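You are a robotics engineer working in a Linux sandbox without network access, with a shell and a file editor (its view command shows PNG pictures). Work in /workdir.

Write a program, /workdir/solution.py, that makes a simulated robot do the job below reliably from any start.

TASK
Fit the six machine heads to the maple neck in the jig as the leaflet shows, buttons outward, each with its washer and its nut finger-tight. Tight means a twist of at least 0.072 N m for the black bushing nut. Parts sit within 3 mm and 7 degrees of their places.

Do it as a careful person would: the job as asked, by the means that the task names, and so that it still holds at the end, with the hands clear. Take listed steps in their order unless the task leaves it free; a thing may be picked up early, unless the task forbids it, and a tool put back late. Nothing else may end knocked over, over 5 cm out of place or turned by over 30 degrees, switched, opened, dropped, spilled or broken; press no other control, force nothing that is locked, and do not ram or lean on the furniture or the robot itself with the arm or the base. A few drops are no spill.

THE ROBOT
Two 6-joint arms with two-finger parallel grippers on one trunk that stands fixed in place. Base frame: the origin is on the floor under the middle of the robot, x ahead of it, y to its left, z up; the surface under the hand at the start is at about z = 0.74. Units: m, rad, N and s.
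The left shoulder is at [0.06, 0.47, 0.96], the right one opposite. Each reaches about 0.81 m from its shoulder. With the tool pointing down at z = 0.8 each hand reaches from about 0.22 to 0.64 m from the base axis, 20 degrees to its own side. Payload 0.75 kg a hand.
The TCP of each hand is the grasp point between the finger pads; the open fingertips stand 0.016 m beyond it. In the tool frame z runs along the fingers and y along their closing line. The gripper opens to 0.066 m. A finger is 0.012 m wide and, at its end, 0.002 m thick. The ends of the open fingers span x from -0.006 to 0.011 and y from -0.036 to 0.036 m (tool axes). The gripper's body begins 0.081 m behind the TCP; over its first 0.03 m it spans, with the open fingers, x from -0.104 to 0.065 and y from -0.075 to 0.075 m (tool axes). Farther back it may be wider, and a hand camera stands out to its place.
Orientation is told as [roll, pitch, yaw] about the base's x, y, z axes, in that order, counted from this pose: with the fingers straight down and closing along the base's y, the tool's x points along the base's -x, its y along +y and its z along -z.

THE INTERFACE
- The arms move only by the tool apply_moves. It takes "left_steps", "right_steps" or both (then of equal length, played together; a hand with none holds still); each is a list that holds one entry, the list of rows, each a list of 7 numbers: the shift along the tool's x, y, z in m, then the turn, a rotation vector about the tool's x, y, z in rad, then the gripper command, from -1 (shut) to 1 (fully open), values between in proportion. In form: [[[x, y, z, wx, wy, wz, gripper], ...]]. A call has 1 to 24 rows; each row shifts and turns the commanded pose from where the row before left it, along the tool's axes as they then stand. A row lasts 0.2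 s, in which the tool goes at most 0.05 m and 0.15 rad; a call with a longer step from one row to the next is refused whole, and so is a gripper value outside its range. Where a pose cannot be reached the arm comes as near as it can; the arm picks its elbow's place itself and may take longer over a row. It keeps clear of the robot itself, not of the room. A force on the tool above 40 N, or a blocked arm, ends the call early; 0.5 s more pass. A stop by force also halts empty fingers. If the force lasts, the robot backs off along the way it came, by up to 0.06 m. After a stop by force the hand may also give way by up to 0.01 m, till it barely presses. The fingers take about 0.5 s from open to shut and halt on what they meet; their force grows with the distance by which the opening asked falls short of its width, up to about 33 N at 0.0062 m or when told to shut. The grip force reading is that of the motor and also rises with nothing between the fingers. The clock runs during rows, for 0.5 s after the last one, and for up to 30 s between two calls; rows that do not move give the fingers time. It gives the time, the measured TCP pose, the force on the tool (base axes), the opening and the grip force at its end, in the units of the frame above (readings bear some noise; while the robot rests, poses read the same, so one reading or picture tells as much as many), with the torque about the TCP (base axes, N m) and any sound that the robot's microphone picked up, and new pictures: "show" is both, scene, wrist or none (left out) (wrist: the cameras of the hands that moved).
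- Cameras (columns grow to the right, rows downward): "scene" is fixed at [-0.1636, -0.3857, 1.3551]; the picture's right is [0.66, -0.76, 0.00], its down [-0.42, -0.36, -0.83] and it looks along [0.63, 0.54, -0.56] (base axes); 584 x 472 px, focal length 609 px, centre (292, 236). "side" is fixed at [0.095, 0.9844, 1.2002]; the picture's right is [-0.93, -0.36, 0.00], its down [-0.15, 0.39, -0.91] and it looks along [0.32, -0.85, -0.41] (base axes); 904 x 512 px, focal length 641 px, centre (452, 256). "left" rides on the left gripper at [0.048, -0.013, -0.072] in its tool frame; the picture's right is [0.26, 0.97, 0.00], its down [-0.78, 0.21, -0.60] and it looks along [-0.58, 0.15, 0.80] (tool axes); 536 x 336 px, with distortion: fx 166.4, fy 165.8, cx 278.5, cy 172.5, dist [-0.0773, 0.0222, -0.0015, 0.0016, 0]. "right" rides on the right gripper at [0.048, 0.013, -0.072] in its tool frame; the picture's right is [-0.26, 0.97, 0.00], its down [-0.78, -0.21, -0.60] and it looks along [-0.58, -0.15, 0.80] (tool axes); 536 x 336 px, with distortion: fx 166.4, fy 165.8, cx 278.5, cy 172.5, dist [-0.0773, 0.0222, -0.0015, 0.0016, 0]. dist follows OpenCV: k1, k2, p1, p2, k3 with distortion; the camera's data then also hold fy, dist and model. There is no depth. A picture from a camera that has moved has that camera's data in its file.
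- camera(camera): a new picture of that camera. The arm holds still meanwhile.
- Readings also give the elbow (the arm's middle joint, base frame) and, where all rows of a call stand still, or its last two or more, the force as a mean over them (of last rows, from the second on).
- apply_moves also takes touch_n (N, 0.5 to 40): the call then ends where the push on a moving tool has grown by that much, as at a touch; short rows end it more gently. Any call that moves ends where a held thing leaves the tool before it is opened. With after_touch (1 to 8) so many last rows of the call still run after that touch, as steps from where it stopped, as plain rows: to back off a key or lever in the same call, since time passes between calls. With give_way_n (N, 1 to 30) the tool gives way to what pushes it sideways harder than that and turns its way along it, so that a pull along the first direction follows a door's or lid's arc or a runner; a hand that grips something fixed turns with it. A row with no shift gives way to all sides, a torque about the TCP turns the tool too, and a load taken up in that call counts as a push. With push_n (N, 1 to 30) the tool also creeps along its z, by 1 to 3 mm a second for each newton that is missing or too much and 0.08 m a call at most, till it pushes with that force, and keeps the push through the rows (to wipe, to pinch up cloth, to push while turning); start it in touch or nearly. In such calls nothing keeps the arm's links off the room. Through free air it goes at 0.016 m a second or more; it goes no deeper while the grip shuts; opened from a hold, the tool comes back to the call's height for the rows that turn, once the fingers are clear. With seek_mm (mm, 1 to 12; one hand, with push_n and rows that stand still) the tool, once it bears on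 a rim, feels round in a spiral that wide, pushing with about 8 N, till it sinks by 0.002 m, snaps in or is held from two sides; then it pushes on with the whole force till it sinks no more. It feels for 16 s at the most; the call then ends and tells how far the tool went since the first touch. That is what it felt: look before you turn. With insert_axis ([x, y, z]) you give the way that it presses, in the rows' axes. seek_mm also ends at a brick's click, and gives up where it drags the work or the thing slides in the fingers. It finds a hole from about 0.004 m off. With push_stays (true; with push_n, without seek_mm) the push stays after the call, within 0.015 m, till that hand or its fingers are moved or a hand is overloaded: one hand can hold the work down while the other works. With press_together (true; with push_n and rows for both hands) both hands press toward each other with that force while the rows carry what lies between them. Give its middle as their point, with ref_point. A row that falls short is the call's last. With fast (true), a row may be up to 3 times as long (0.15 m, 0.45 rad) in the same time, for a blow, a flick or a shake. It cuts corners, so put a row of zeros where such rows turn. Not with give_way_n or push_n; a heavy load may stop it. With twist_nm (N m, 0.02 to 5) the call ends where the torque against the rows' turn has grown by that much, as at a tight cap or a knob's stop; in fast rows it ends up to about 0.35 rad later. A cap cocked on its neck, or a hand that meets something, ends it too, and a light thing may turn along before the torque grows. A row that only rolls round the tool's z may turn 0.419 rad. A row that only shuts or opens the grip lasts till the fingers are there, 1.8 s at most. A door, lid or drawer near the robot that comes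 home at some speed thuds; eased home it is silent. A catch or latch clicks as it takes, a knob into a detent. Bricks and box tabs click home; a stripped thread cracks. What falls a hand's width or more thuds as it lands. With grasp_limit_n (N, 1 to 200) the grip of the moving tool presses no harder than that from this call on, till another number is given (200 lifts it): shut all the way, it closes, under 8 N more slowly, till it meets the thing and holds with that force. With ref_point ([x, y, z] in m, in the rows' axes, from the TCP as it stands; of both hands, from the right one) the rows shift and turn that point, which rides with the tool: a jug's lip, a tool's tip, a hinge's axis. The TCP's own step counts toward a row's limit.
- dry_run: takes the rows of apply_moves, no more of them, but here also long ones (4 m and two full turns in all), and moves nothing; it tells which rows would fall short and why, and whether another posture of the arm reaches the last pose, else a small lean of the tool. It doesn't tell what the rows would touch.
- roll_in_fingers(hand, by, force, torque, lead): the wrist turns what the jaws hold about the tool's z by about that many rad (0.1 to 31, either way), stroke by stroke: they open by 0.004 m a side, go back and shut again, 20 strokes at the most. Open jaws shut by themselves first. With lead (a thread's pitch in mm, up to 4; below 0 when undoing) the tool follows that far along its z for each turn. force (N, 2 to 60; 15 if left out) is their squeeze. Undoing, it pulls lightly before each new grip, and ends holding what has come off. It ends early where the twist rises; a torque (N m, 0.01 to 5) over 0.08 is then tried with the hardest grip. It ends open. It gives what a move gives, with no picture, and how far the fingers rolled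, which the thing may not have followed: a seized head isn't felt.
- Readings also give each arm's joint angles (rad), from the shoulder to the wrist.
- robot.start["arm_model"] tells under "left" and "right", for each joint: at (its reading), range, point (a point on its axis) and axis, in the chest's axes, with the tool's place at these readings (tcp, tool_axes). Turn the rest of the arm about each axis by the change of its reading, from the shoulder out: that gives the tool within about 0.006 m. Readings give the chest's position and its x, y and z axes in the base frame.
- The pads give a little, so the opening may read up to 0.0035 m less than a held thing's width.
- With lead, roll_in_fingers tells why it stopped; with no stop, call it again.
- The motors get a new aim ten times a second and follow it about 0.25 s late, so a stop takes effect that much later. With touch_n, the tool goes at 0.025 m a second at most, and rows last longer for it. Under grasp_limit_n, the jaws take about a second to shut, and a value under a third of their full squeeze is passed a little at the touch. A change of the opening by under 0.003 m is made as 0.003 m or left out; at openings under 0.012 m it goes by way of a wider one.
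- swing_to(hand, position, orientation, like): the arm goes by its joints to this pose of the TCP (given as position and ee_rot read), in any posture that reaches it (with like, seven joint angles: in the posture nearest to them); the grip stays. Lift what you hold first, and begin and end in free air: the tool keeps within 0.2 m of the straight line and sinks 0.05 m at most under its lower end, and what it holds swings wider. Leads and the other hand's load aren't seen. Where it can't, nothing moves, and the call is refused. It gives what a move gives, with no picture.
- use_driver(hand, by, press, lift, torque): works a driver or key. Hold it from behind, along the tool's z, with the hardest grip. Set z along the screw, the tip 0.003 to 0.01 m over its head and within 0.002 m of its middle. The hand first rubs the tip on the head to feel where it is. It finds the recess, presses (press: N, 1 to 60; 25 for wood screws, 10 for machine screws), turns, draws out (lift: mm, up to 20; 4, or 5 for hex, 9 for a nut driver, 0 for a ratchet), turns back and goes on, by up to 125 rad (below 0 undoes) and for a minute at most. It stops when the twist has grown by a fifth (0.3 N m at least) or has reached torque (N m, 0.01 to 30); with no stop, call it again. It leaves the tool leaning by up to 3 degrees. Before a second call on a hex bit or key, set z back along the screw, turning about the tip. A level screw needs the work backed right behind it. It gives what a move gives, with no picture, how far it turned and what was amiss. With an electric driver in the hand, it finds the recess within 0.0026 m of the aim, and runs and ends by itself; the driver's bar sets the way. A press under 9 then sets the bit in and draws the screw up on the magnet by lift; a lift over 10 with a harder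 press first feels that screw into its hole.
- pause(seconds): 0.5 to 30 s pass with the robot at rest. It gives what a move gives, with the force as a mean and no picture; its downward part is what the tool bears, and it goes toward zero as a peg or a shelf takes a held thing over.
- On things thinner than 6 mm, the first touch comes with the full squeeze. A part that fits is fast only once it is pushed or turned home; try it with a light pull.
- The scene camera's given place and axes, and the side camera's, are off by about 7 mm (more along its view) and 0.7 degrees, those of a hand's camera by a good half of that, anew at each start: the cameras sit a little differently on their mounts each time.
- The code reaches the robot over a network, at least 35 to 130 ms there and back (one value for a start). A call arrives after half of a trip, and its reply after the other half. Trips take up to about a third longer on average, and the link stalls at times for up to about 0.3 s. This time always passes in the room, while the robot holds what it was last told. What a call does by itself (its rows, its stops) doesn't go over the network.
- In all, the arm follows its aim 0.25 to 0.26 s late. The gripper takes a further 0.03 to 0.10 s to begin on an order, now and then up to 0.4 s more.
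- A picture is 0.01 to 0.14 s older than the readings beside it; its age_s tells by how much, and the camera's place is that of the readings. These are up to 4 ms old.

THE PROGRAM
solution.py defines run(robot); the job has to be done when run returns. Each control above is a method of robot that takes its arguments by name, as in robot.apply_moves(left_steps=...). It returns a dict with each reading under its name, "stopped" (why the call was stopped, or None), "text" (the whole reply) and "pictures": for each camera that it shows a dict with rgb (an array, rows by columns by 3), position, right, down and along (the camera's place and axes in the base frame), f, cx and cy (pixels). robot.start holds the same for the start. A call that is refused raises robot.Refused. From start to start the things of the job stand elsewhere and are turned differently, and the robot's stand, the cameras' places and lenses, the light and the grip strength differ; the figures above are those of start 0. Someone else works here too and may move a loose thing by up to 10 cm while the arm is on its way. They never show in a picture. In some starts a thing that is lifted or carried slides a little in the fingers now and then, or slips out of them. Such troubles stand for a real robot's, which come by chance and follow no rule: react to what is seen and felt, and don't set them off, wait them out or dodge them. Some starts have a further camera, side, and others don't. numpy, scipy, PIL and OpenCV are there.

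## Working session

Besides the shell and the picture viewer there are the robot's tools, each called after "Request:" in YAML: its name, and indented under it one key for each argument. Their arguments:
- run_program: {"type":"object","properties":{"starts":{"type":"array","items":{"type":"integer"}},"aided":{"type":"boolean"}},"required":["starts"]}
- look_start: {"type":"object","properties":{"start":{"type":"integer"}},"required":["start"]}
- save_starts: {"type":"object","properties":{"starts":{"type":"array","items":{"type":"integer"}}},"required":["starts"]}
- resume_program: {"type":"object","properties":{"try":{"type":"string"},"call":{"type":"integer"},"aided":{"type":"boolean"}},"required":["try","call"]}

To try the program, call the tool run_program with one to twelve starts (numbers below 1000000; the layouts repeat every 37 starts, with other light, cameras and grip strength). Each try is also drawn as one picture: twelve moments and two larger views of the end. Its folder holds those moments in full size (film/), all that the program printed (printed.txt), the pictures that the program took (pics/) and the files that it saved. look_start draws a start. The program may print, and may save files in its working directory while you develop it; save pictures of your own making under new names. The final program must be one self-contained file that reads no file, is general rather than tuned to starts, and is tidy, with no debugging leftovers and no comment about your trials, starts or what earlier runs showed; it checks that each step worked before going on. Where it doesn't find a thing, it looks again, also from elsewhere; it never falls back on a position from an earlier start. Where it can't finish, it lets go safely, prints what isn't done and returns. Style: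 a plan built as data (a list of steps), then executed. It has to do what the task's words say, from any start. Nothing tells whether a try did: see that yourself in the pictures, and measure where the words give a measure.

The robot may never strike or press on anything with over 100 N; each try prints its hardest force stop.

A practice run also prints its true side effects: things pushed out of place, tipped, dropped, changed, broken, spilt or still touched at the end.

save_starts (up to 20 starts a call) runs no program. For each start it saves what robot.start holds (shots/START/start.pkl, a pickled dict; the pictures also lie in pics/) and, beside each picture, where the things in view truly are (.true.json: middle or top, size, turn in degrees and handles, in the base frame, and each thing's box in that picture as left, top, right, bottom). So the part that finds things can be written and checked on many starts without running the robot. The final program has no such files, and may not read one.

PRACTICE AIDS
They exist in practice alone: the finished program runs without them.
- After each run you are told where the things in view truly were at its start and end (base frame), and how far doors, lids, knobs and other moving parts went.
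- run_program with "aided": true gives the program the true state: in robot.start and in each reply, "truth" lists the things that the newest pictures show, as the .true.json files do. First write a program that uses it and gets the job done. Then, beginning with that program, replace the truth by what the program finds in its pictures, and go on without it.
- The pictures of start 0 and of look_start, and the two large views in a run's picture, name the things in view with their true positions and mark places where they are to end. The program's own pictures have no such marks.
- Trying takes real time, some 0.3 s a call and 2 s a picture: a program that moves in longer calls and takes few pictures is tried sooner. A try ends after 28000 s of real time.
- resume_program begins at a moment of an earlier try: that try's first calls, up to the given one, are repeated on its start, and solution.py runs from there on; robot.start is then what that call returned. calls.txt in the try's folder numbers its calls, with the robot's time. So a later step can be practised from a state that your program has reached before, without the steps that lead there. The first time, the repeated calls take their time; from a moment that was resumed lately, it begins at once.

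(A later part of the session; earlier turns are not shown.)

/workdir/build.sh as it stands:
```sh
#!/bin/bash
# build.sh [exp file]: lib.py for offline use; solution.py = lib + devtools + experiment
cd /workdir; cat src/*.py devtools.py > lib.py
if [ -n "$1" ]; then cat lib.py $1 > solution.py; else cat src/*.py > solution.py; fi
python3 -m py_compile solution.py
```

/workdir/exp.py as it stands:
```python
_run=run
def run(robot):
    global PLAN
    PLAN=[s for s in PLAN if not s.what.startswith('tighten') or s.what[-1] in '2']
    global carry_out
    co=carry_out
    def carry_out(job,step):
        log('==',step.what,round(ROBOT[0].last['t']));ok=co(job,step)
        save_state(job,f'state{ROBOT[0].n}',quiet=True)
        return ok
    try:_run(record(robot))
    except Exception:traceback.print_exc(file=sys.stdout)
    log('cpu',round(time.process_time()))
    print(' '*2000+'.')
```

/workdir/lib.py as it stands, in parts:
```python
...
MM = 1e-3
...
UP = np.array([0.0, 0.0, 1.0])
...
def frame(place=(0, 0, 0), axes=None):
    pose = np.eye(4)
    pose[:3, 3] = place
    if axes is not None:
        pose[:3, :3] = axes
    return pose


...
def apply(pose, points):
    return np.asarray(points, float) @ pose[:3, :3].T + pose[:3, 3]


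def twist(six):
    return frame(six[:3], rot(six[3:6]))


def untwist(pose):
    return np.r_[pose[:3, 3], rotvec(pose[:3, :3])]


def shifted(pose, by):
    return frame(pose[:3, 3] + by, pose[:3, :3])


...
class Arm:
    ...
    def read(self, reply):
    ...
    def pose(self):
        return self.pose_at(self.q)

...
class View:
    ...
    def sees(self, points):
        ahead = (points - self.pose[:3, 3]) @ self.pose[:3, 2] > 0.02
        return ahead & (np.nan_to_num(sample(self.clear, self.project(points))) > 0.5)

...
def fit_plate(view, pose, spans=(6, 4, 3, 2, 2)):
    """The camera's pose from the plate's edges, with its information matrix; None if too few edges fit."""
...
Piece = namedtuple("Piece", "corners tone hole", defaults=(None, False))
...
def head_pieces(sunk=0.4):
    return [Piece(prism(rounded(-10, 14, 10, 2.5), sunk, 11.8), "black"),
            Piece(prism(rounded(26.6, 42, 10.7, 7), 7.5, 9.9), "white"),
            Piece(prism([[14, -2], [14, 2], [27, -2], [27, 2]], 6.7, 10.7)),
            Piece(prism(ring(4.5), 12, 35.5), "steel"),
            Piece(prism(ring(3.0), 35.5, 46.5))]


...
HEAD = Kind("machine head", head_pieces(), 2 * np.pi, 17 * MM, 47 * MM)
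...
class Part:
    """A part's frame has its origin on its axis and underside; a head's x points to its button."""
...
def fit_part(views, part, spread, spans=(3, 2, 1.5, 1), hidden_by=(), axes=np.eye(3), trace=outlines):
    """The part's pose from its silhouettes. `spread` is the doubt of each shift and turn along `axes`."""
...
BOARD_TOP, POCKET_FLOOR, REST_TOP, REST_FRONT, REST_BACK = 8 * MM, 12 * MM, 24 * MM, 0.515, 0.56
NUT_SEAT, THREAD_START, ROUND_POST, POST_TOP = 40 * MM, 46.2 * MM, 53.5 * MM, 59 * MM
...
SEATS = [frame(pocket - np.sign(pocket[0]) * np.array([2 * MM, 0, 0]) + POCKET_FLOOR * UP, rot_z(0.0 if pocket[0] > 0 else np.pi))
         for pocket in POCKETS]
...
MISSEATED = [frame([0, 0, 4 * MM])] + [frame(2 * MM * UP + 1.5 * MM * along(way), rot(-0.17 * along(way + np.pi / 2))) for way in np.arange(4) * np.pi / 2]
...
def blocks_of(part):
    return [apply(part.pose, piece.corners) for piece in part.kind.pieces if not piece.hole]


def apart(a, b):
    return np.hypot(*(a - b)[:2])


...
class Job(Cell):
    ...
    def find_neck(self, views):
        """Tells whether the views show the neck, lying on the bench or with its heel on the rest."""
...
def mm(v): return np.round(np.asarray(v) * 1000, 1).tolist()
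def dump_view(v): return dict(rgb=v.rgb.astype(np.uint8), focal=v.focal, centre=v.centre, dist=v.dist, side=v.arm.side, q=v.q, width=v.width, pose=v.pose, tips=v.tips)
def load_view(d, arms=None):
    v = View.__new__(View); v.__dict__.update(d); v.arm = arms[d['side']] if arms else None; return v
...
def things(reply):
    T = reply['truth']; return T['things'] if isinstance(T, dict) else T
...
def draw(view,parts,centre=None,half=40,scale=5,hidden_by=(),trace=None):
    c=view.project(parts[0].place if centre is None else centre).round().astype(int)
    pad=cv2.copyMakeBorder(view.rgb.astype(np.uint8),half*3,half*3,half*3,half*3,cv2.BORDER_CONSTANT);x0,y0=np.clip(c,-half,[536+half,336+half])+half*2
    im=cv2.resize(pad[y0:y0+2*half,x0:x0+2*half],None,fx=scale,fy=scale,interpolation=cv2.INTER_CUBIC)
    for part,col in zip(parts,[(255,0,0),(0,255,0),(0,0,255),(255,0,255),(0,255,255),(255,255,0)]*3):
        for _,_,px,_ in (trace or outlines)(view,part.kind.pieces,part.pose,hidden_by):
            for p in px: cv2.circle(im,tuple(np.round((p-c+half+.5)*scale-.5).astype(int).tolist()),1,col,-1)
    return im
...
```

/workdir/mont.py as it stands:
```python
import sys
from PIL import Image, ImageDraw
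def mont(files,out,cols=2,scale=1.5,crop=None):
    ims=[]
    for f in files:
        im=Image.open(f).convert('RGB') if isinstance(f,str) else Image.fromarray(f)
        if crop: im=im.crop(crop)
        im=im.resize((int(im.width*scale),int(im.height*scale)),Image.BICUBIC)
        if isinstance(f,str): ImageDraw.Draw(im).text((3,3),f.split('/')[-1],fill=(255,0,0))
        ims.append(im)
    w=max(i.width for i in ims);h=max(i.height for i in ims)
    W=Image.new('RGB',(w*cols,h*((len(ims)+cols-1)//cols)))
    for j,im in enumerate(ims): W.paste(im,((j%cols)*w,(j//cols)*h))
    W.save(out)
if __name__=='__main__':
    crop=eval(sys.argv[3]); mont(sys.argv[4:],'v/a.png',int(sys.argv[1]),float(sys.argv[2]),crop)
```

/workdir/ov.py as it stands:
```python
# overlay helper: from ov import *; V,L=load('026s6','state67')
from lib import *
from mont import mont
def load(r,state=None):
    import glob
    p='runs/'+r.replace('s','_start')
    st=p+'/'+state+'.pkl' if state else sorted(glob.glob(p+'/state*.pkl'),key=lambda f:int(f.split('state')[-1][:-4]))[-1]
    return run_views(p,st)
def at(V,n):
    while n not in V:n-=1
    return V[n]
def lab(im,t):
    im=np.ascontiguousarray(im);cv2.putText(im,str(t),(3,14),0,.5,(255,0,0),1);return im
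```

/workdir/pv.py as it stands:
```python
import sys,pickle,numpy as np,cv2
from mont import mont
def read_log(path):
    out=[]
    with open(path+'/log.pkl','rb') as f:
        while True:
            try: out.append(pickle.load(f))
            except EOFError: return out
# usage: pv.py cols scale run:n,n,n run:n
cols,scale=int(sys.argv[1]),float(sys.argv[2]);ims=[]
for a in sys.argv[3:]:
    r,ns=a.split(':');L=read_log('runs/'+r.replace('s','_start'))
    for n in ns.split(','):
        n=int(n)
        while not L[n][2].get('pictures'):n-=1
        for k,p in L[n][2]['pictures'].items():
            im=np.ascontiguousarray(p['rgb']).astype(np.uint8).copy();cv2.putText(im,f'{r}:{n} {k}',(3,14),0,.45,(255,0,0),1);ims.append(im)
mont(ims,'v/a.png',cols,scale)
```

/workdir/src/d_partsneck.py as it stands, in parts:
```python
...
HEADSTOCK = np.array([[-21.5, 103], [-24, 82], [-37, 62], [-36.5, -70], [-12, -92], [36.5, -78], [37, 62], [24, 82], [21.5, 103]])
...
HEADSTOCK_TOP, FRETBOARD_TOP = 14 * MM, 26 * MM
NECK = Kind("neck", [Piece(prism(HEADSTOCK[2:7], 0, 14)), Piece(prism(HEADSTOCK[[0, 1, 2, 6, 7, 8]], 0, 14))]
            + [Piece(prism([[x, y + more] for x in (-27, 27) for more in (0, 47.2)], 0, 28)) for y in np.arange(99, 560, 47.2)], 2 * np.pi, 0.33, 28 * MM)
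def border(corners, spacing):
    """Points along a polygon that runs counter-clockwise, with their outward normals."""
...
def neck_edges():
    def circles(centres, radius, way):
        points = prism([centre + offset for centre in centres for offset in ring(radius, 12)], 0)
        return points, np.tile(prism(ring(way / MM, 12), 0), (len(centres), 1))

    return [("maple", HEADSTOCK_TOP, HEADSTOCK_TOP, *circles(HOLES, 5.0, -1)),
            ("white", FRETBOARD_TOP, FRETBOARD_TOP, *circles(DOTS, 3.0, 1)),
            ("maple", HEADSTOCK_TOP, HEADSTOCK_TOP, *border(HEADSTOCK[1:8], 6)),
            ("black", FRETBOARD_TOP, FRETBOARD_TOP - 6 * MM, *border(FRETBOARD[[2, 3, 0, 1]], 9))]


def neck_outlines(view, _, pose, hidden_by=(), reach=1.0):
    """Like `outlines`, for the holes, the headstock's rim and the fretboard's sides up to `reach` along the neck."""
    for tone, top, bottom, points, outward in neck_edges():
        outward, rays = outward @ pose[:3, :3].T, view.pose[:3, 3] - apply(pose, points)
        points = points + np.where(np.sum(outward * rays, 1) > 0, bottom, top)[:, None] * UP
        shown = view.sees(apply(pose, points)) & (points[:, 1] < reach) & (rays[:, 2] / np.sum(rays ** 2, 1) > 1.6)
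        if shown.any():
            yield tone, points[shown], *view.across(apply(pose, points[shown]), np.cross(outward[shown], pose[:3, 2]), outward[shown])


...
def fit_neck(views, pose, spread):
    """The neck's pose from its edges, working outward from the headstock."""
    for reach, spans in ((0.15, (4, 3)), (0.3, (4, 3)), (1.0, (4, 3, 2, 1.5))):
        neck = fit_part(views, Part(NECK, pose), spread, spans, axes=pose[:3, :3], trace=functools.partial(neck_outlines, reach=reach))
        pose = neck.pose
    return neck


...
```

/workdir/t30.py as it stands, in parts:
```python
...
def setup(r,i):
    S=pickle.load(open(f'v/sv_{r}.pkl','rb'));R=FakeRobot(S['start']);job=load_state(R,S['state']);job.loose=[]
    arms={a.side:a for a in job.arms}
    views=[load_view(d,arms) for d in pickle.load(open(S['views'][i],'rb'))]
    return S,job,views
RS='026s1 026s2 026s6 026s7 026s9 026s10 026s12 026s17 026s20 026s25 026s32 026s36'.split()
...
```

```bash
cd /workdir && cat > t33.py <<'E'
# collect plate-registered views with heads on the plate + truth
from ov import *
OFF=np.array((.0007,.0045,.0003));D=[]
for r in '026s1 026s2 026s6 026s7 026s9 026s10 026s12 026s17 026s20 026s25 026s32 026s36'.split():
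    V,L=load(r);base=None;last=None;grp=[]
    for n in sorted(V):
        v=V[n]
        if n<70 or v.width<.06 or not v.sees(np.array([s[:3,3] for s in SEATS])).all() or np.linalg.norm(v.pose[:3,3])>.3:continue
        T=[(apply(v.arm.base,np.array(t['centre'])+OFF),t['tilt'],t['yaw']) for t in things(L[n][2]) if 'machine head' in t['name']]
        T=[t for t in T if abs(t[0][0])<.06 and abs(t[0][1])<.08]
        N=[apply(v.arm.base,np.array(t['centre'])) for t in things(L[n][2]) if 'neck' in t['name']]
        if not T or (N and abs(N[0][0])<.02):continue
        f=fit_plate(v,v.pose,(4,3,2,2))
        if not f:print(r,n,'no plate');continue
        v.pose=f[0];D.append((r,n,dump_view(v),T))
    print(r,[(d[1],d[2]['side'][0],round(np.linalg.norm(d[2]['pose'][:3,3]),2)) for d in D if d[0]==r][:14],[(round(t[0][2]*1e3),t[1]) for t in D[-1][3]] if D and D[-1][0]==r else'')
pickle.dump(D,open('v/seatviews.pkl','wb'))
E
python3 t33.py 2>&1 | sed 's/np.float64//g' | cut -c1-420
```

```text
026s1 [(229, 'l', (0.28)), (240, 'r', (0.23)), (249, 'l', (0.28)), (260, 'r', (0.23)), (269, 'l', (0.27)), (280, 'r', (0.23)), (289, 'l', (0.27)), (300, 'r', (0.23)), (309, 'l', (0.27)), (320, 'r', (0.24)), (329, 'l', (0.27)), (340, 'r', (0.23))] [(35, 0), (35, 0), (35, 0), (35, 0), (35, 0), (35, 0)]
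026s2 [(248, 'l', (0.28)), (259, 'r', (0.24)), (268, 'l', (0.28)), (279, 'r', (0.24)), (288, 'l', (0.28)), (299, 'r', (0.24)), (308, 'l', (0.28)), (319, 'r', (0.24)), (328, 'l', (0.28)), (339, 'r', (0.24)), (348, 'l', (0.28)), (359, 'r', (0.25))] [(35, 0), (35, 0), (35, 0), (35, 0), (35, 0), (35, 0)]
026s6 [(100, 'r', (0.2)), (172, 'r', (0.2))] [(36, 10)]
026s7 [(136, 'l', (0.3)), (142, 'r', (0.24)), (150, 'l', (0.29)), (156, 'r', (0.24)), (163, 'l', (0.3)), (169, 'r', (0.24)), (176, 'l', (0.29)), (182, 'r', (0.24)), (189, 'l', (0.29)), (195, 'r', (0.24))] [(35, 0), (35, 0)]
026s9 [] 
026s10 [(295, 'l', (0.28)), (305, 'r', (0.23)), (314, 'l', (0.29)), (324, 'r', (0.23)), (333, 'l', (0.29)), (343, 'r', (0.23)), (352, 'l', (0.29)), (362, 'r', (0.23)), (371, 'l', (0.29)), (381, 'r', (0.23)), (390, 'l', (0.29)), (400, 'r', (0.23))] [(36, 0), (36, 0), (40, 0), (36, 0), (36, 0), (36, 0)]
026s12 [(302, 'l', (0.3)), (312, 'r', (0.25)), (321, 'l', (0.3)), (331, 'r', (0.25)), (340, 'l', (0.3)), (350, 'r', (0.24)), (369, 'r', (0.24)), (388, 'r', (0.25)), (397, 'l', (0.3)), (407, 'r', (0.24))] [(35, 0), (35, 0), (35, 0), (35, 0), (35, 0), (35, 0)]
026s17 [(248, 'l', (0.29)), (263, 'l', (0.29)), (273, 'r', (0.23))] [(35, 0), (35, 0), (35, 0), (35, 0), (30, 47), (35, 0)]
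026s20 [(354, 'l', (0.28)), (364, 'r', (0.24)), (373, 'l', (0.28)), (383, 'r', (0.24)), (392, 'l', (0.28)), (402, 'r', (0.24)), (411, 'l', (0.28)), (421, 'r', (0.25)), (472, 'l', (0.28)), (482, 'r', (0.24)), (491, 'l', (0.28)), (501, 'r', (0.24))] [(35, 0), (35, 0), (35, 0), (37, 14), (35, 0), (35, 0)]
026s25 [(349, 'l', (0.28)), (359, 'r', (0.23)), (405, 'l', (0.28)), (415, 'r', (0.23))] [(34, 0), (34, 0), (34, 0), (35, 1), (34, 2), (34, 0)]
026s32 [(247, 'l', (0.29)), (260, 'l', (0.27)), (277, 'r', (0.28)), (287, 'l', (0.29)), (291, 'r', (0.26)), (300, 'l', (0.27)), (317, 'r', (0.28)), (327, 'l', (0.29)), (340, 'l', (0.27)), (357, 'r', (0.28)), (367, 'l', (0.29)), (371, 'r', (0.26)), (380, 'l', (0.27)), (397, 'r', (0.28))] [(38, 0), (34, 0), (34, 0), (34, 0), (39, 0)]
026s36 259 no plate
026s36 [(249, 'l', (0.28))] [(35, 0), (35, 0), (35, 0), (35, 0), (35, 0), (35, 0)]
```

```bash
cd /workdir && cat > t34.py <<'E'
from ov import *
D=pickle.load(open('v/seatviews.pkl','rb'))
def pair(r,a,b):return [load_view(d[2]) for d in D if d[0]==r and d[1] in(a,b)],[d[3] for d in D if d[0]==r and d[1]==b][0]
P=[('026s1',229,240),('026s2',248,259),('026s6',100,172),('026s7',136,142),('026s10',295,305),('026s12',302,312),('026s17',263,273),('026s20',354,364),('026s25',349,359),('026s32',260,277)]
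def pieces(sunk):
    p=head_pieces(sunk);return [p[0],p[1],p[2],Piece(p[3].corners),Piece(p[4].corners)]
ims=[]
for r,a,b in P:
    V,T=pair(r,a,b);out=[]
    for k,seat in enumerate(SEATS):
        t=[t for t in T if apart(t[0],apply(seat,[.016,0,0]))<.02]
        hid=[b for i,s in enumerate(SEATS) if i!=k for b in blocks_of(Part(HEAD,s))[3:]]
        K=HEAD._replace(pieces=pieces(3.9));K2=HEAD._replace(pieces=pieces(2))
        s=fit_part(V,Part(K,seat),np.r_[.4*MM,.4*MM,.1*MM,.003,.003,.02],(2,1.5,1),hidden_by=hid)
        o=max((fit_part(V,Part(K2,seat@w),np.r_[MM,MM,1.5*MM,.08,.08,.05],(2,1.5,1),hidden_by=hid) for w in MISSEATED+[np.eye(4)]),key=lambda p:p.quality)
        hi=apply(o.pose,HEAD.pieces[0].corners[:12])[:,2].max()-.0124
        out.append(f"{(round(t[0][0][2]*1e3),t[0][1]) if t else '-'} {s.quality:.2f}/{o.quality:.2f} hi{hi*1e3:.1f}")
        if r in('026s1','026s10','026s20'):ims+=[draw(v,[s],half=32,scale=4,hidden_by=hid) for v in V]
    print(r,' | '.join(out))
mont(ims,'v/a.png',6,1)
E
python3 t34.py
```

```text
026s1 (35, 0) 0.87/0.86 hi3.9 | (35, 0) 0.93/0.95 hi1.0 | (35, 0) 0.99/0.96 hi0.6 | (35, 0) 0.78/0.90 hi2.6 | (35, 0) 0.74/0.79 hi2.2 | (35, 0) 0.85/0.88 hi2.9
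026s2 (35, 0) 0.86/0.95 hi2.9 | (35, 0) 0.94/0.94 hi1.2 | (35, 0) 0.93/0.93 hi1.0 | (35, 0) 0.82/0.89 hi3.1 | (35, 0) 0.89/0.95 hi1.7 | (35, 0) 0.82/0.90 hi0.4
026s6 (36, 10) 0.31/0.32 hi4.9 | - 0.51/0.58 hi3.1 | - 0.35/0.34 hi1.5 | - 0.93/0.97 hi2.5 | - 0.61/0.66 hi3.7 | - 0.25/0.27 hi-0.0
026s7 (35, 0) 0.88/0.90 hi2.2 | (35, 0) 0.87/0.99 hi1.9 | - 0.40/0.42 hi2.0 | - 0.43/0.47 hi3.5 | - 0.36/0.39 hi2.0 | - 0.37/0.39 hi2.3
026s10 (36, 0) 0.94/0.95 hi2.2 | (40, 0) 0.30/0.51 hi-0.5 | (36, 0) 1.00/0.99 hi0.6 | (36, 0) 0.92/0.96 hi2.3 | (36, 0) 0.94/0.96 hi1.5 | (36, 0) 0.97/0.95 hi1.1
026s12 (35, 0) 0.94/0.98 hi1.3 | (35, 0) 0.96/0.99 hi1.4 | (35, 0) 0.98/0.98 hi1.0 | (35, 0) 0.83/0.92 hi2.0 | (35, 0) 0.93/0.95 hi1.7 | (35, 0) 0.91/0.95 hi1.7
026s17 (35, 0) 0.97/0.96 hi1.0 | (35, 0) 0.91/0.92 hi2.0 | (30, 47) 0.43/0.45 hi2.5 | (35, 0) 0.93/0.89 hi1.0 | (35, 0) 0.90/0.89 hi1.3 | (35, 0) 0.86/0.93 hi1.3
026s20 (35, 0) 0.92/0.96 hi3.3 | (35, 0) 0.88/0.92 hi1.1 | (39, 0) 0.36/0.51 hi1.1 | (35, 0) 0.85/0.88 hi2.4 | (35, 0) 0.88/0.86 hi1.7 | (35, 0) 0.88/0.91 hi0.7
026s25 (34, 0) 0.90/0.91 hi1.4 | (34, 0) 0.89/0.95 hi1.0 | (34, 0) 0.98/0.97 hi0.8 | (34, 0) 0.86/0.89 hi2.3 | (34, 0) 0.88/0.90 hi1.4 | (34, 0) 0.81/0.93 hi1.8
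026s32 (39, 0) 0.44/0.53 hi3.8 | (34, 0) 0.96/1.00 hi2.0 | (38, 0) 0.38/0.48 hi4.7 | (34, 0) 1.00/1.00 hi1.0 | (34, 0) 1.00/1.00 hi1.1 | - 0.43/0.52 hi4.0
```

View /workdir/v/a.png

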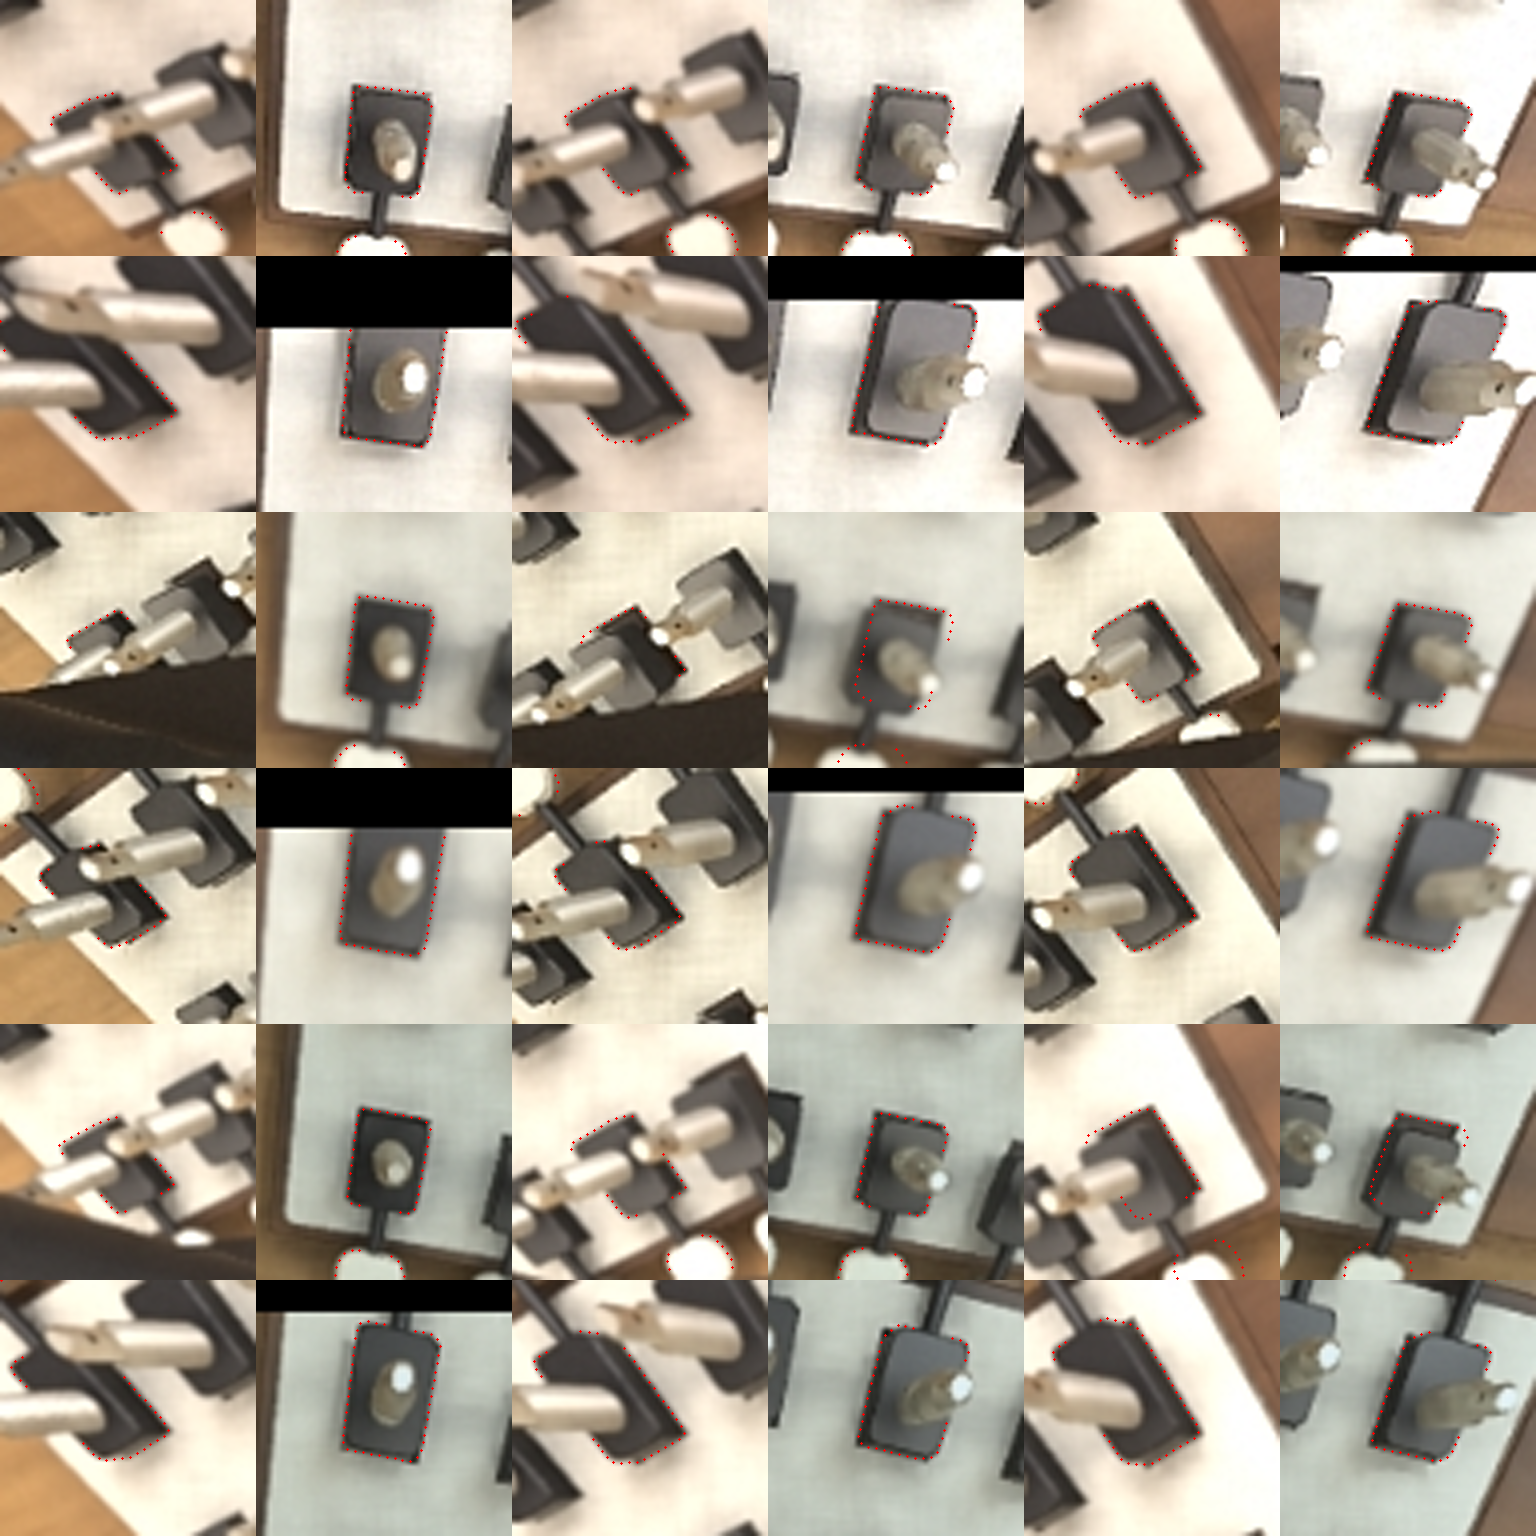

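```bash
cd /workdir && grep -E "seen|aligned|shake|carried|hold " runs/026_start25/printed.txt | cut -c1-190 | sed -n 8,42p; python3 pv.py 3 0.95 026s1:240 026s25:359,362,378,390,405 026s36:259,268,290
```

```text
[357]   carried [0.5, 0.8, -0.6] [-1.2, -0.7, 3.0] [ 0.2  4.6 -0. ] 20 44.7 None
[358]   carried [0.2, 3.2, -2.4] [5.9, 3.7, 3.3] [-0.1  5.5  0.6] 19 44.7 None
[359]   seen [94.0, 123.0, 74.8, -109.8, -31.6, 225.5] expected [-0.7, -2.9, 2.4] 1.0 ([44.3, 354.7, 60.5], -77.0, 6)
[360]   carried [1.1, -0.8, 0.1] [4.0, -0.3, -8.4] [0.4 4.8 0.1] 17 44.7 None
[361]   seen [1.0, 121.6, 75.4, -115.3, 19.5, 12.2] expected [1.3, -0.2, -0.0] 0.88 ([1.4, 360.4, 60.5], -89.0, 7)
[362]   carried [-2.9, 0.7, -1.2] [4.3, 4.9, 0.8] [-0.1  0.5  2.3] 15 44.7 None
[363]   seen [-1.6, 1.3, 73.0, -84.4, 4.3, 6.3] expected [1.0, 0.6, -1.1] 0.84 ([-0.5, 239.4, 65.5], -90.0, 5)
[364]   carried [0.6, 0.5, 0.1] [-1.8, 1.1, -0.1] [-0.5  0.5  1.9] 12 44.7 None
[367]   seen [-0.9, -0.5, 71.3, -82.7, 6.4, 7.4] expected [-0.3, -0.3, -0.3] 0.78 ([0.4, 238.4, 64.5], -90.0, 5)
[368]   carried [0.1, -1.4, -0.6] [0.2, 0.9, -1.0] [0.5 0.5 0.9] 5 44.7 None
[371]   seen [1.1, 0.4, 68.6, -75.8, -1.6, 10.9] expected [1.0, 0.5, 1.9] 0.87 ([1.4, 238.4, 62.5], -90.0, 4)
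[372]   carried [2.4, 0.1, 2.6] [-1.3, -10.6, 6.9] [-0.1  0.4  0.1] 1 44.7 None
[376]   seen [-1.6, 0.5, 61.3, -66.0, 2.7, 4.3] expected [-0.9, 0.0, -3.6] 0.96 ([0.5, 239.4, 58.5], -90.0, 4)
[377]   carried [-0.4, 0.2, -0.5] [-3.1, -1.4, -0.1] [-0.   0.1  1.3] 9 44.7 None
[378]   seen [-0.6, 0.2, 54.8, -51.6, -0.6, 7.9] expected [-0.2, 0.1, -1.3] 0.98 ([0.4, 238.4, 54.5], -90.0, 3)
[379]   carried [-0.7, -0.1, -0.7] [0.4, -0.3, -2.1] [-0.4  0.2  1.9] 13 44.7 None
[380]   seen [0.3, -0.4, 47.8, -39.1, -2.5, 6.3] expected [1.3, -0.3, -1.5] 0.92 ([1.4, 238.4, 50.5], -90.0, 2)
[381]   carried [0.0, -1.1, -1.2] [-4.0, -1.8, 0.5] [-0.1  0.1  1.6] 11 44.7 None
[382]   seen [-0.5, -0.9, 38.7, -26.8, -5.3, 4.1] expected [-0.6, 0.2, -0.8] 0.74 ([0.4, 238.4, 45.5], -90.0, 1)
[383]   carried [-0.7, -0.9, -2.3] [-1.0, 4.6, -0.6] [-0.4  0.6  2.3] 15 44.7 None
[384]   seen [-1.6, -1.0, 27.4, -8.3, -12.1, 0.6] expected [-0.8, -0.1, -0.4] 0.69 ([0.4, 237.4, 38.5], -90.0, 1)
[385]   carried [1.8, -1.8, 3.5] [-5.0, -4.8, -8.3] [ 0.1 -2.   1.2] 17 44.7 None
[386]   seen [0.8, -1.8, 26.7, 1.9, 4.6, 1.8] expected [0.3, 0.1, 1.3] 0.51 ([3.4, 237.3, 38.5], -90.0, 1)
[405] hold 0.35 0.17 20 0
[413]   carried [-1.8, -0.0, -1.1] [1.0, -3.3, -7.4] [-0.1  4.5 -0. ] 19 43.8 None
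[414]   carried [-0.2, 2.9, -4.2] [6.0, 7.7, 7.0] [-0.3  5.4  0.4] 19 43.8 None
[415]   seen [92.2, 119.7, 74.0, -106.8, -35.9, 226.7] expected [-2.9, -5.6, 3.5] 0.97 ([42.3, 353.7, 59.5], -76.0, 6)
[416]   carried [-2.2, -1.5, 1.8] [0.4, -1.0, -9.3] [-0.1  5.   0.1] 17 43.8 None
[417]   seen [-1.5, 123.2, 75.7, -115.6, 29.0, 20.1] expected [2.4, 2.6, -2.0] 0.93 ([-2.6, 361.5, 60.5], -89.0, 7)
[418]   carried [-1.6, -0.2, -1.0] [0.2, 11.3, 9.2] [0.3 0.3 2.3] 16 43.8 None
[419]   seen [0.5, 0.1, 72.6, -82.8, 13.4, 13.4] expected [0.3, 0.3, -2.4] 0.88 ([0.4, 238.4, 65.5], -89.0, 5)
[420]   carried [0.5, -0.6, -1.1] [0.3, -0.9, 1.8] [-0.   5.6  0.3] 20 43.8 None
[424]   seen [0.4, 0.3, 70.3, -79.5, -1.6, 13.3] expected [0.2, 0.3, -0.0] 0.85 ([-0.6, 238.4, 63.5], -89.0, 5)
[425]   carried [0.6, 0.9, 2.1] [-0.7, -2.1, 2.2] [ 0.1 -0.1  0.7] 6 43.8 None
[429]   seen [0.5, 0.1, 64.4, -67.5, 0.1, 14.5] expected [-0.1, -0.1, -0.2] 0.85 ([0.4, 238.4, 60.5], -89.0, 4)
```

View /workdir/v/a.png

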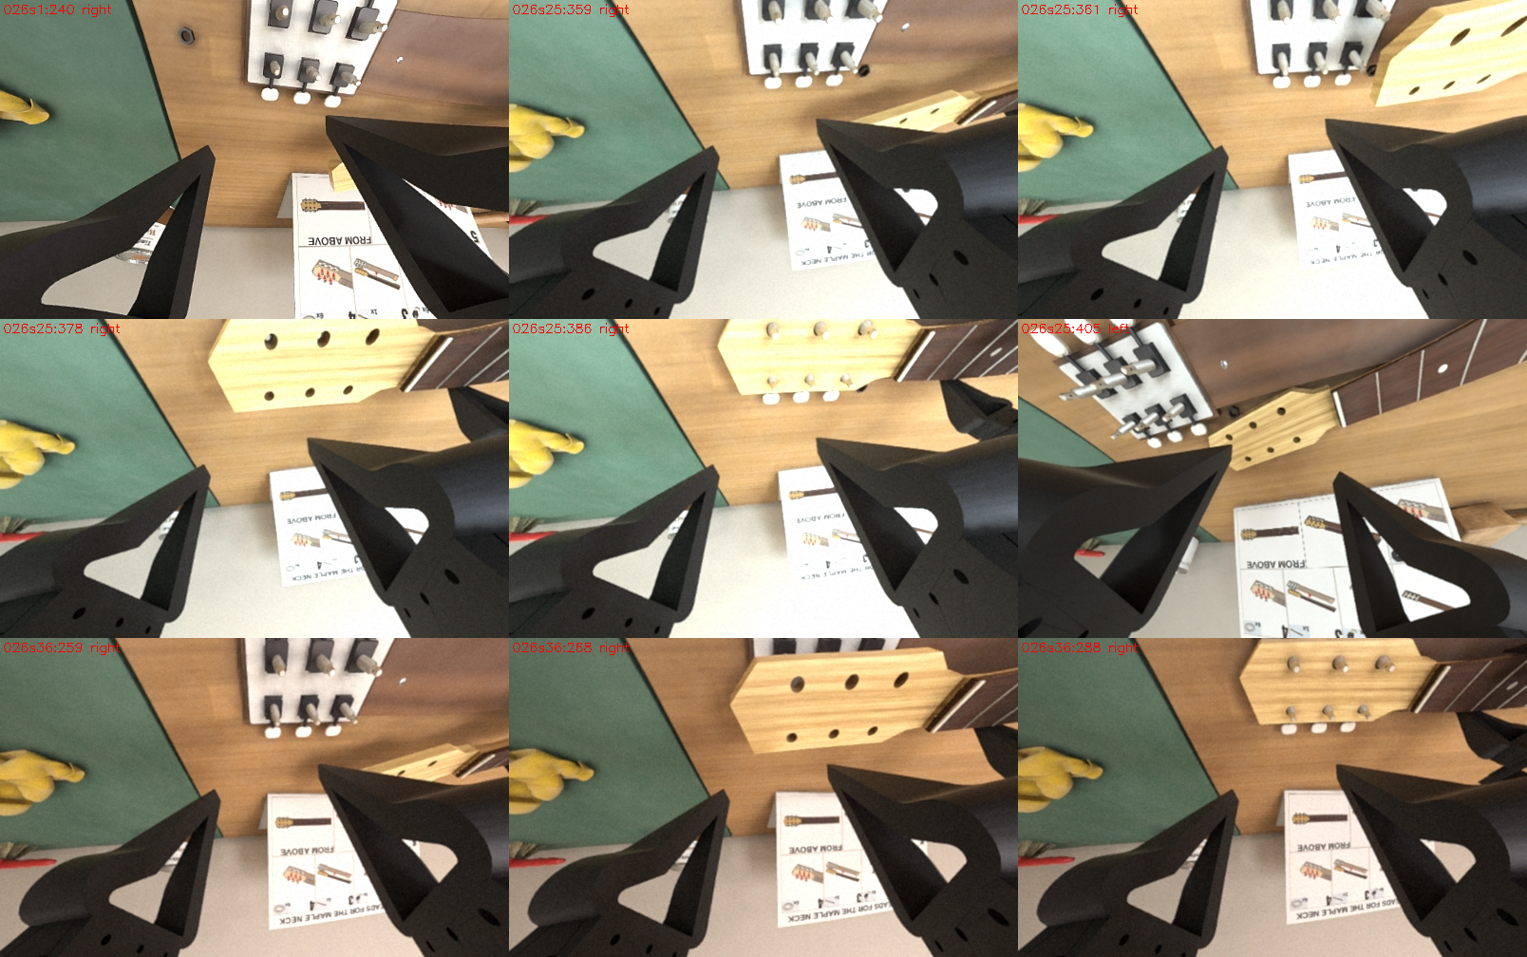

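```bash
cd /workdir && python3 - <<'E'
p='src/d_partsneck.py';s=open(p).read()
s=s.replace('''("maple", HEADSTOCK_TOP, HEADSTOCK_TOP, *border(HEADSTOCK[1:8], 6)),''','''("mirror", HEADSTOCK_TOP, HEADSTOCK_TOP, *border(HEADSTOCK[1:8], 6)),''')
s=s.replace('''    for tone, top, bottom, points, outward in neck_edges():
''','''    threaded = np.hypot(*pose[:2, 3]) < 0.02 and pose[2, 3] + HEADSTOCK_TOP < POST_TOP + 2 * MM
    for tone, top, bottom, points, outward in neck_edges()[int(threaded):]:
''')
s=s.replace('''    """Like `outlines`, for the holes, the headstock's rim and the fretboard's sides up to `reach` along the neck."""''','''    """Like `outlines`, for the open holes, the headstock's rim and the fretboard's sides up to `reach` along the neck."""''')
open(p,'w').write(s)
E
./build.sh exp.py; cat > t35.py <<'E'
from ov import *
import re
ims=[]
for r in('026s25','026s36','026s17','026s2'):
    V,L=load(r);txt=open('runs/'+r.replace('s','_start')+'/printed.txt').read();out=[]
    for m in list(re.finditer(r'\[(\d+)\]   seen (\[.*?\]) expected \[.*?\] ([\d.]+)',txt))[:13]:
        n=int(m[1]);g=twist(np.array(eval(m[2]))*MM);v=at(V,n)
        p=fit_part([v],Part(NECK,shifted(g,[.001,.001,0])),np.r_[8*MM,8*MM,8*MM,.01,.03,.03],(5,4,3,2,1.5),trace=functools.partial(neck_outlines,reach=.15))
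        out.append(f"{g[2,3]*1e3:.0f}:{m[3]}->{p.quality:.2f}{mm(p.place-g[:3,3])}")
        if g[2,3]<.03:ims.append(draw(v,[p],centre=p.place+[0,.02,.01],half=130,scale=2,trace=neck_outlines))
    print(r,*out)
    for m in list(re.finditer(r'\[(\d+)\] aligned\? (\[.*?\]) (\[.*?\]) ([\d.]+)(.*)',txt))[:3]:
        n=int(m[1]);ns=[k for k in sorted(V) if k<=n][-3:];vs=[V[k] for k in ns]
        p=fit_neck(vs,frame(REST_TOP*UP),np.r_[4*MM,4*MM,3*MM,.005,.01,.03]);print('  align',m[2],m[3],m[4],'->',mm(untwist(p.pose)),mm(apply(p.pose,[0,.24,0])),round(p.quality,2),m[5])
    ims+=[draw(v,[p],centre=[0,y,.04],half=130,scale=2,trace=neck_outlines) for v,y in zip(vs,(0,.22,.45))] if r in('026s25','026s36') else []
mont(ims[:12],'v/a.png',4,.75)
from t30 import *
for r in RS:
    S,job,views=setup(r,0);old=job.neck.pose;lib.log=lambda *a:None;print(r,job.find_neck(views),round(job.neck.quality,2),mm((job.neck.pose-old)[:3,3]),end='; ')
E
python3 t35.py
```

```text
026s25 75:1.0->1.00[-0.6, -1.3, 1.1] 75:0.88->0.97[0.3, 0.8, -0.5] 73:0.84->0.94[0.1, 0.1, -0.2] 71:0.78->0.93[0.2, 0.2, -0.2] 69:0.87->0.96[0.0, 0.0, -0.1] 61:0.96->0.99[0.0, 0.1, -0.2] 55:0.98->0.98[0.1, 0.1, -0.2] 48:0.92->0.93[0.0, 0.2, -0.4] 39:0.74->0.69[-0.4, -0.0, 0.3] 27:0.69->0.80[-0.0, 0.3, -0.7] 27:0.51->0.73[-0.2, 0.2, -0.3] 74:0.97->1.00[-0.3, -0.8, 0.8] 76:0.93->0.98[0.4, 1.0, -0.6]
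  align [1.0, -0.1, 24.9, -6.3, -8.0, 5.4] [-0.3, 239.9, 23.4] 0.52 -> [1.3, -0.2, 24.1, -4.0, -0.6, 6.7] [-0.3, 239.8, 23.1] 0.61  ([1.4, 237.4, 37.5], -90.0, 0)
  align [0.8, -0.1, 25.2, -7.2, -7.9, 5.2] [-0.5, 239.8, 23.5] 0.53 -> [1.1, -0.2, 24.3, -4.6, -2.9, 6.4] [-0.4, 239.8, 23.2] 0.61  ([1.4, 237.4, 37.5], -90.0, 0)
  align [0.9, -0.2, 25.3, -7.4, -13.9, 5.0] [-0.3, 239.8, 23.5] 0.52 -> [1.2, -0.2, 24.4, -4.7, -7.4, 6.2] [-0.3, 239.8, 23.2] 0.61  ([1.4, 237.4, 37.5], -90.0, 0)
026s36 73:0.79->0.79[0.7, 0.9, -0.6] 76:0.96->0.96[0.0, 0.1, -0.1] 71:0.93->0.98[0.1, 0.1, -0.1] 69:0.98->0.98[-0.0, 0.0, -0.1] 71:0.98->0.99[-0.0, 0.0, -0.0] 60:0.94->0.99[0.0, -0.0, -0.1] 55:0.95->0.95[0.0, 0.0, -0.0] 47:0.85->0.94[0.0, 0.1, -0.3] 36:0.75->0.84[-0.0, 0.2, -0.6] 28:0.73->0.68[-0.0, 0.5, -0.8] 25:0.64->0.70[-0.3, 0.1, 0.5]
  align [0.3, -0.9, 25.8, -7.1, -11.2, 5.9] [-1.1, 239.1, 24.1] 0.49 -> [0.5, -0.9, 25.4, -6.1, -3.8, 6.8] [-1.1, 239.1, 24.0] 0.6  ([-2.3, 246.9, 38.3], -90.0, 0)
  align [0.6, -0.9, 25.7, -6.4, -12.2, 6.3] [-0.9, 239.1, 24.1] 0.49 -> [0.9, -0.9, 25.0, -4.5, -2.5, 7.4] [-0.9, 239.1, 23.9] 0.59  ([-2.3, 246.9, 38.3], -90.0, 0)
  align [0.5, -1.0, 25.9, -6.5, -12.6, 6.9] [-1.1, 239.0, 24.3] 0.48 -> [0.6, -1.0, 25.8, -6.1, -2.8, 7.6] [-1.2, 239.0, 24.3] 0.59  ([-2.3, 246.9, 38.3], -90.0, 0)
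026s17 75:1.0->1.00[-0.0, 0.1, -0.2] 75:0.99->0.99[0.0, 0.2, -0.1] 73:0.95->0.97[0.0, 0.1, -0.1] 70:0.93->0.94[-0.0, 0.1, -0.1] 67:0.94->0.94[0.0, 0.0, -0.1] 67:0.92->0.94[0.0, 0.1, -0.1] 61:0.91->0.95[0.1, 0.0, -0.2] 60:0.87->0.92[0.0, 0.1, -0.2] 52:0.84->0.87[0.1, 0.0, -0.2] 45:0.83->0.78[-0.4, 0.4, 0.1] 43:0.82->0.87[-0.4, 0.4, -0.2] 47:0.85->0.70[-0.4, 0.3, -0.2] 41:0.79->0.79[-0.4, 0.4, -0.2]
  align [1.0, -0.9, 25.2, -5.2, -6.9, -15.1] [4.6, 239.1, 24.0] 0.69 -> [1.3, -0.9, 24.4, -2.6, -0.6, -14.1] [4.7, 239.1, 23.7] 0.73  ([3.4, 242.1, 37.7], -91.0, 0)
  align [0.1, -1.0, 24.7, -4.2, -8.1, 4.1] [-0.9, 239.0, 23.7] 0.58 -> [0.4, -1.0, 23.9, -2.1, -1.1, 5.1] [-0.9, 239.0, 23.4] 0.57  ([-2.6, 242.1, 37.7], -90.0, 0)
026s2 73:0.0->0.57[5.1, 0.6, -1.0] 74:0.0->0.71[3.1, 0.6, 1.4] 73:0.0->0.71[1.8, 0.8, -1.6] 74:0.0->0.71[2.4, 1.1, -1.2] 72:0.0->0.79[2.6, 1.0, 0.5] 76:0.0->0.71[4.2, 2.2, 1.5]
026s1 True 0.98 [0.0, -0.0, 0.0]; 026s2 True 0.98 [0.0, -0.0, 0.0]; 026s6 True 0.96 [0.0, -0.0, 0.0]; 026s7 True 0.99 [0.0, -0.0, 0.0]; 026s9 True 0.97 [0.0, -0.0, 0.0]; 026s10 True 0.97 [0.0, -0.0, 0.0]; 026s12 True 0.97 [0.0, -0.0, 0.0]; 026s17 True 0.96 [0.0, -0.0, 0.0]; 026s20 True 0.97 [0.0, -0.0, 0.0]; 026s25 True 0.86 [0.0, 0.0, -0.0]; 026s32 True 0.97 [0.0, -0.0, 0.0]; 026s36 True 0.99 [0.0, -0.0, 0.0]; 
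```

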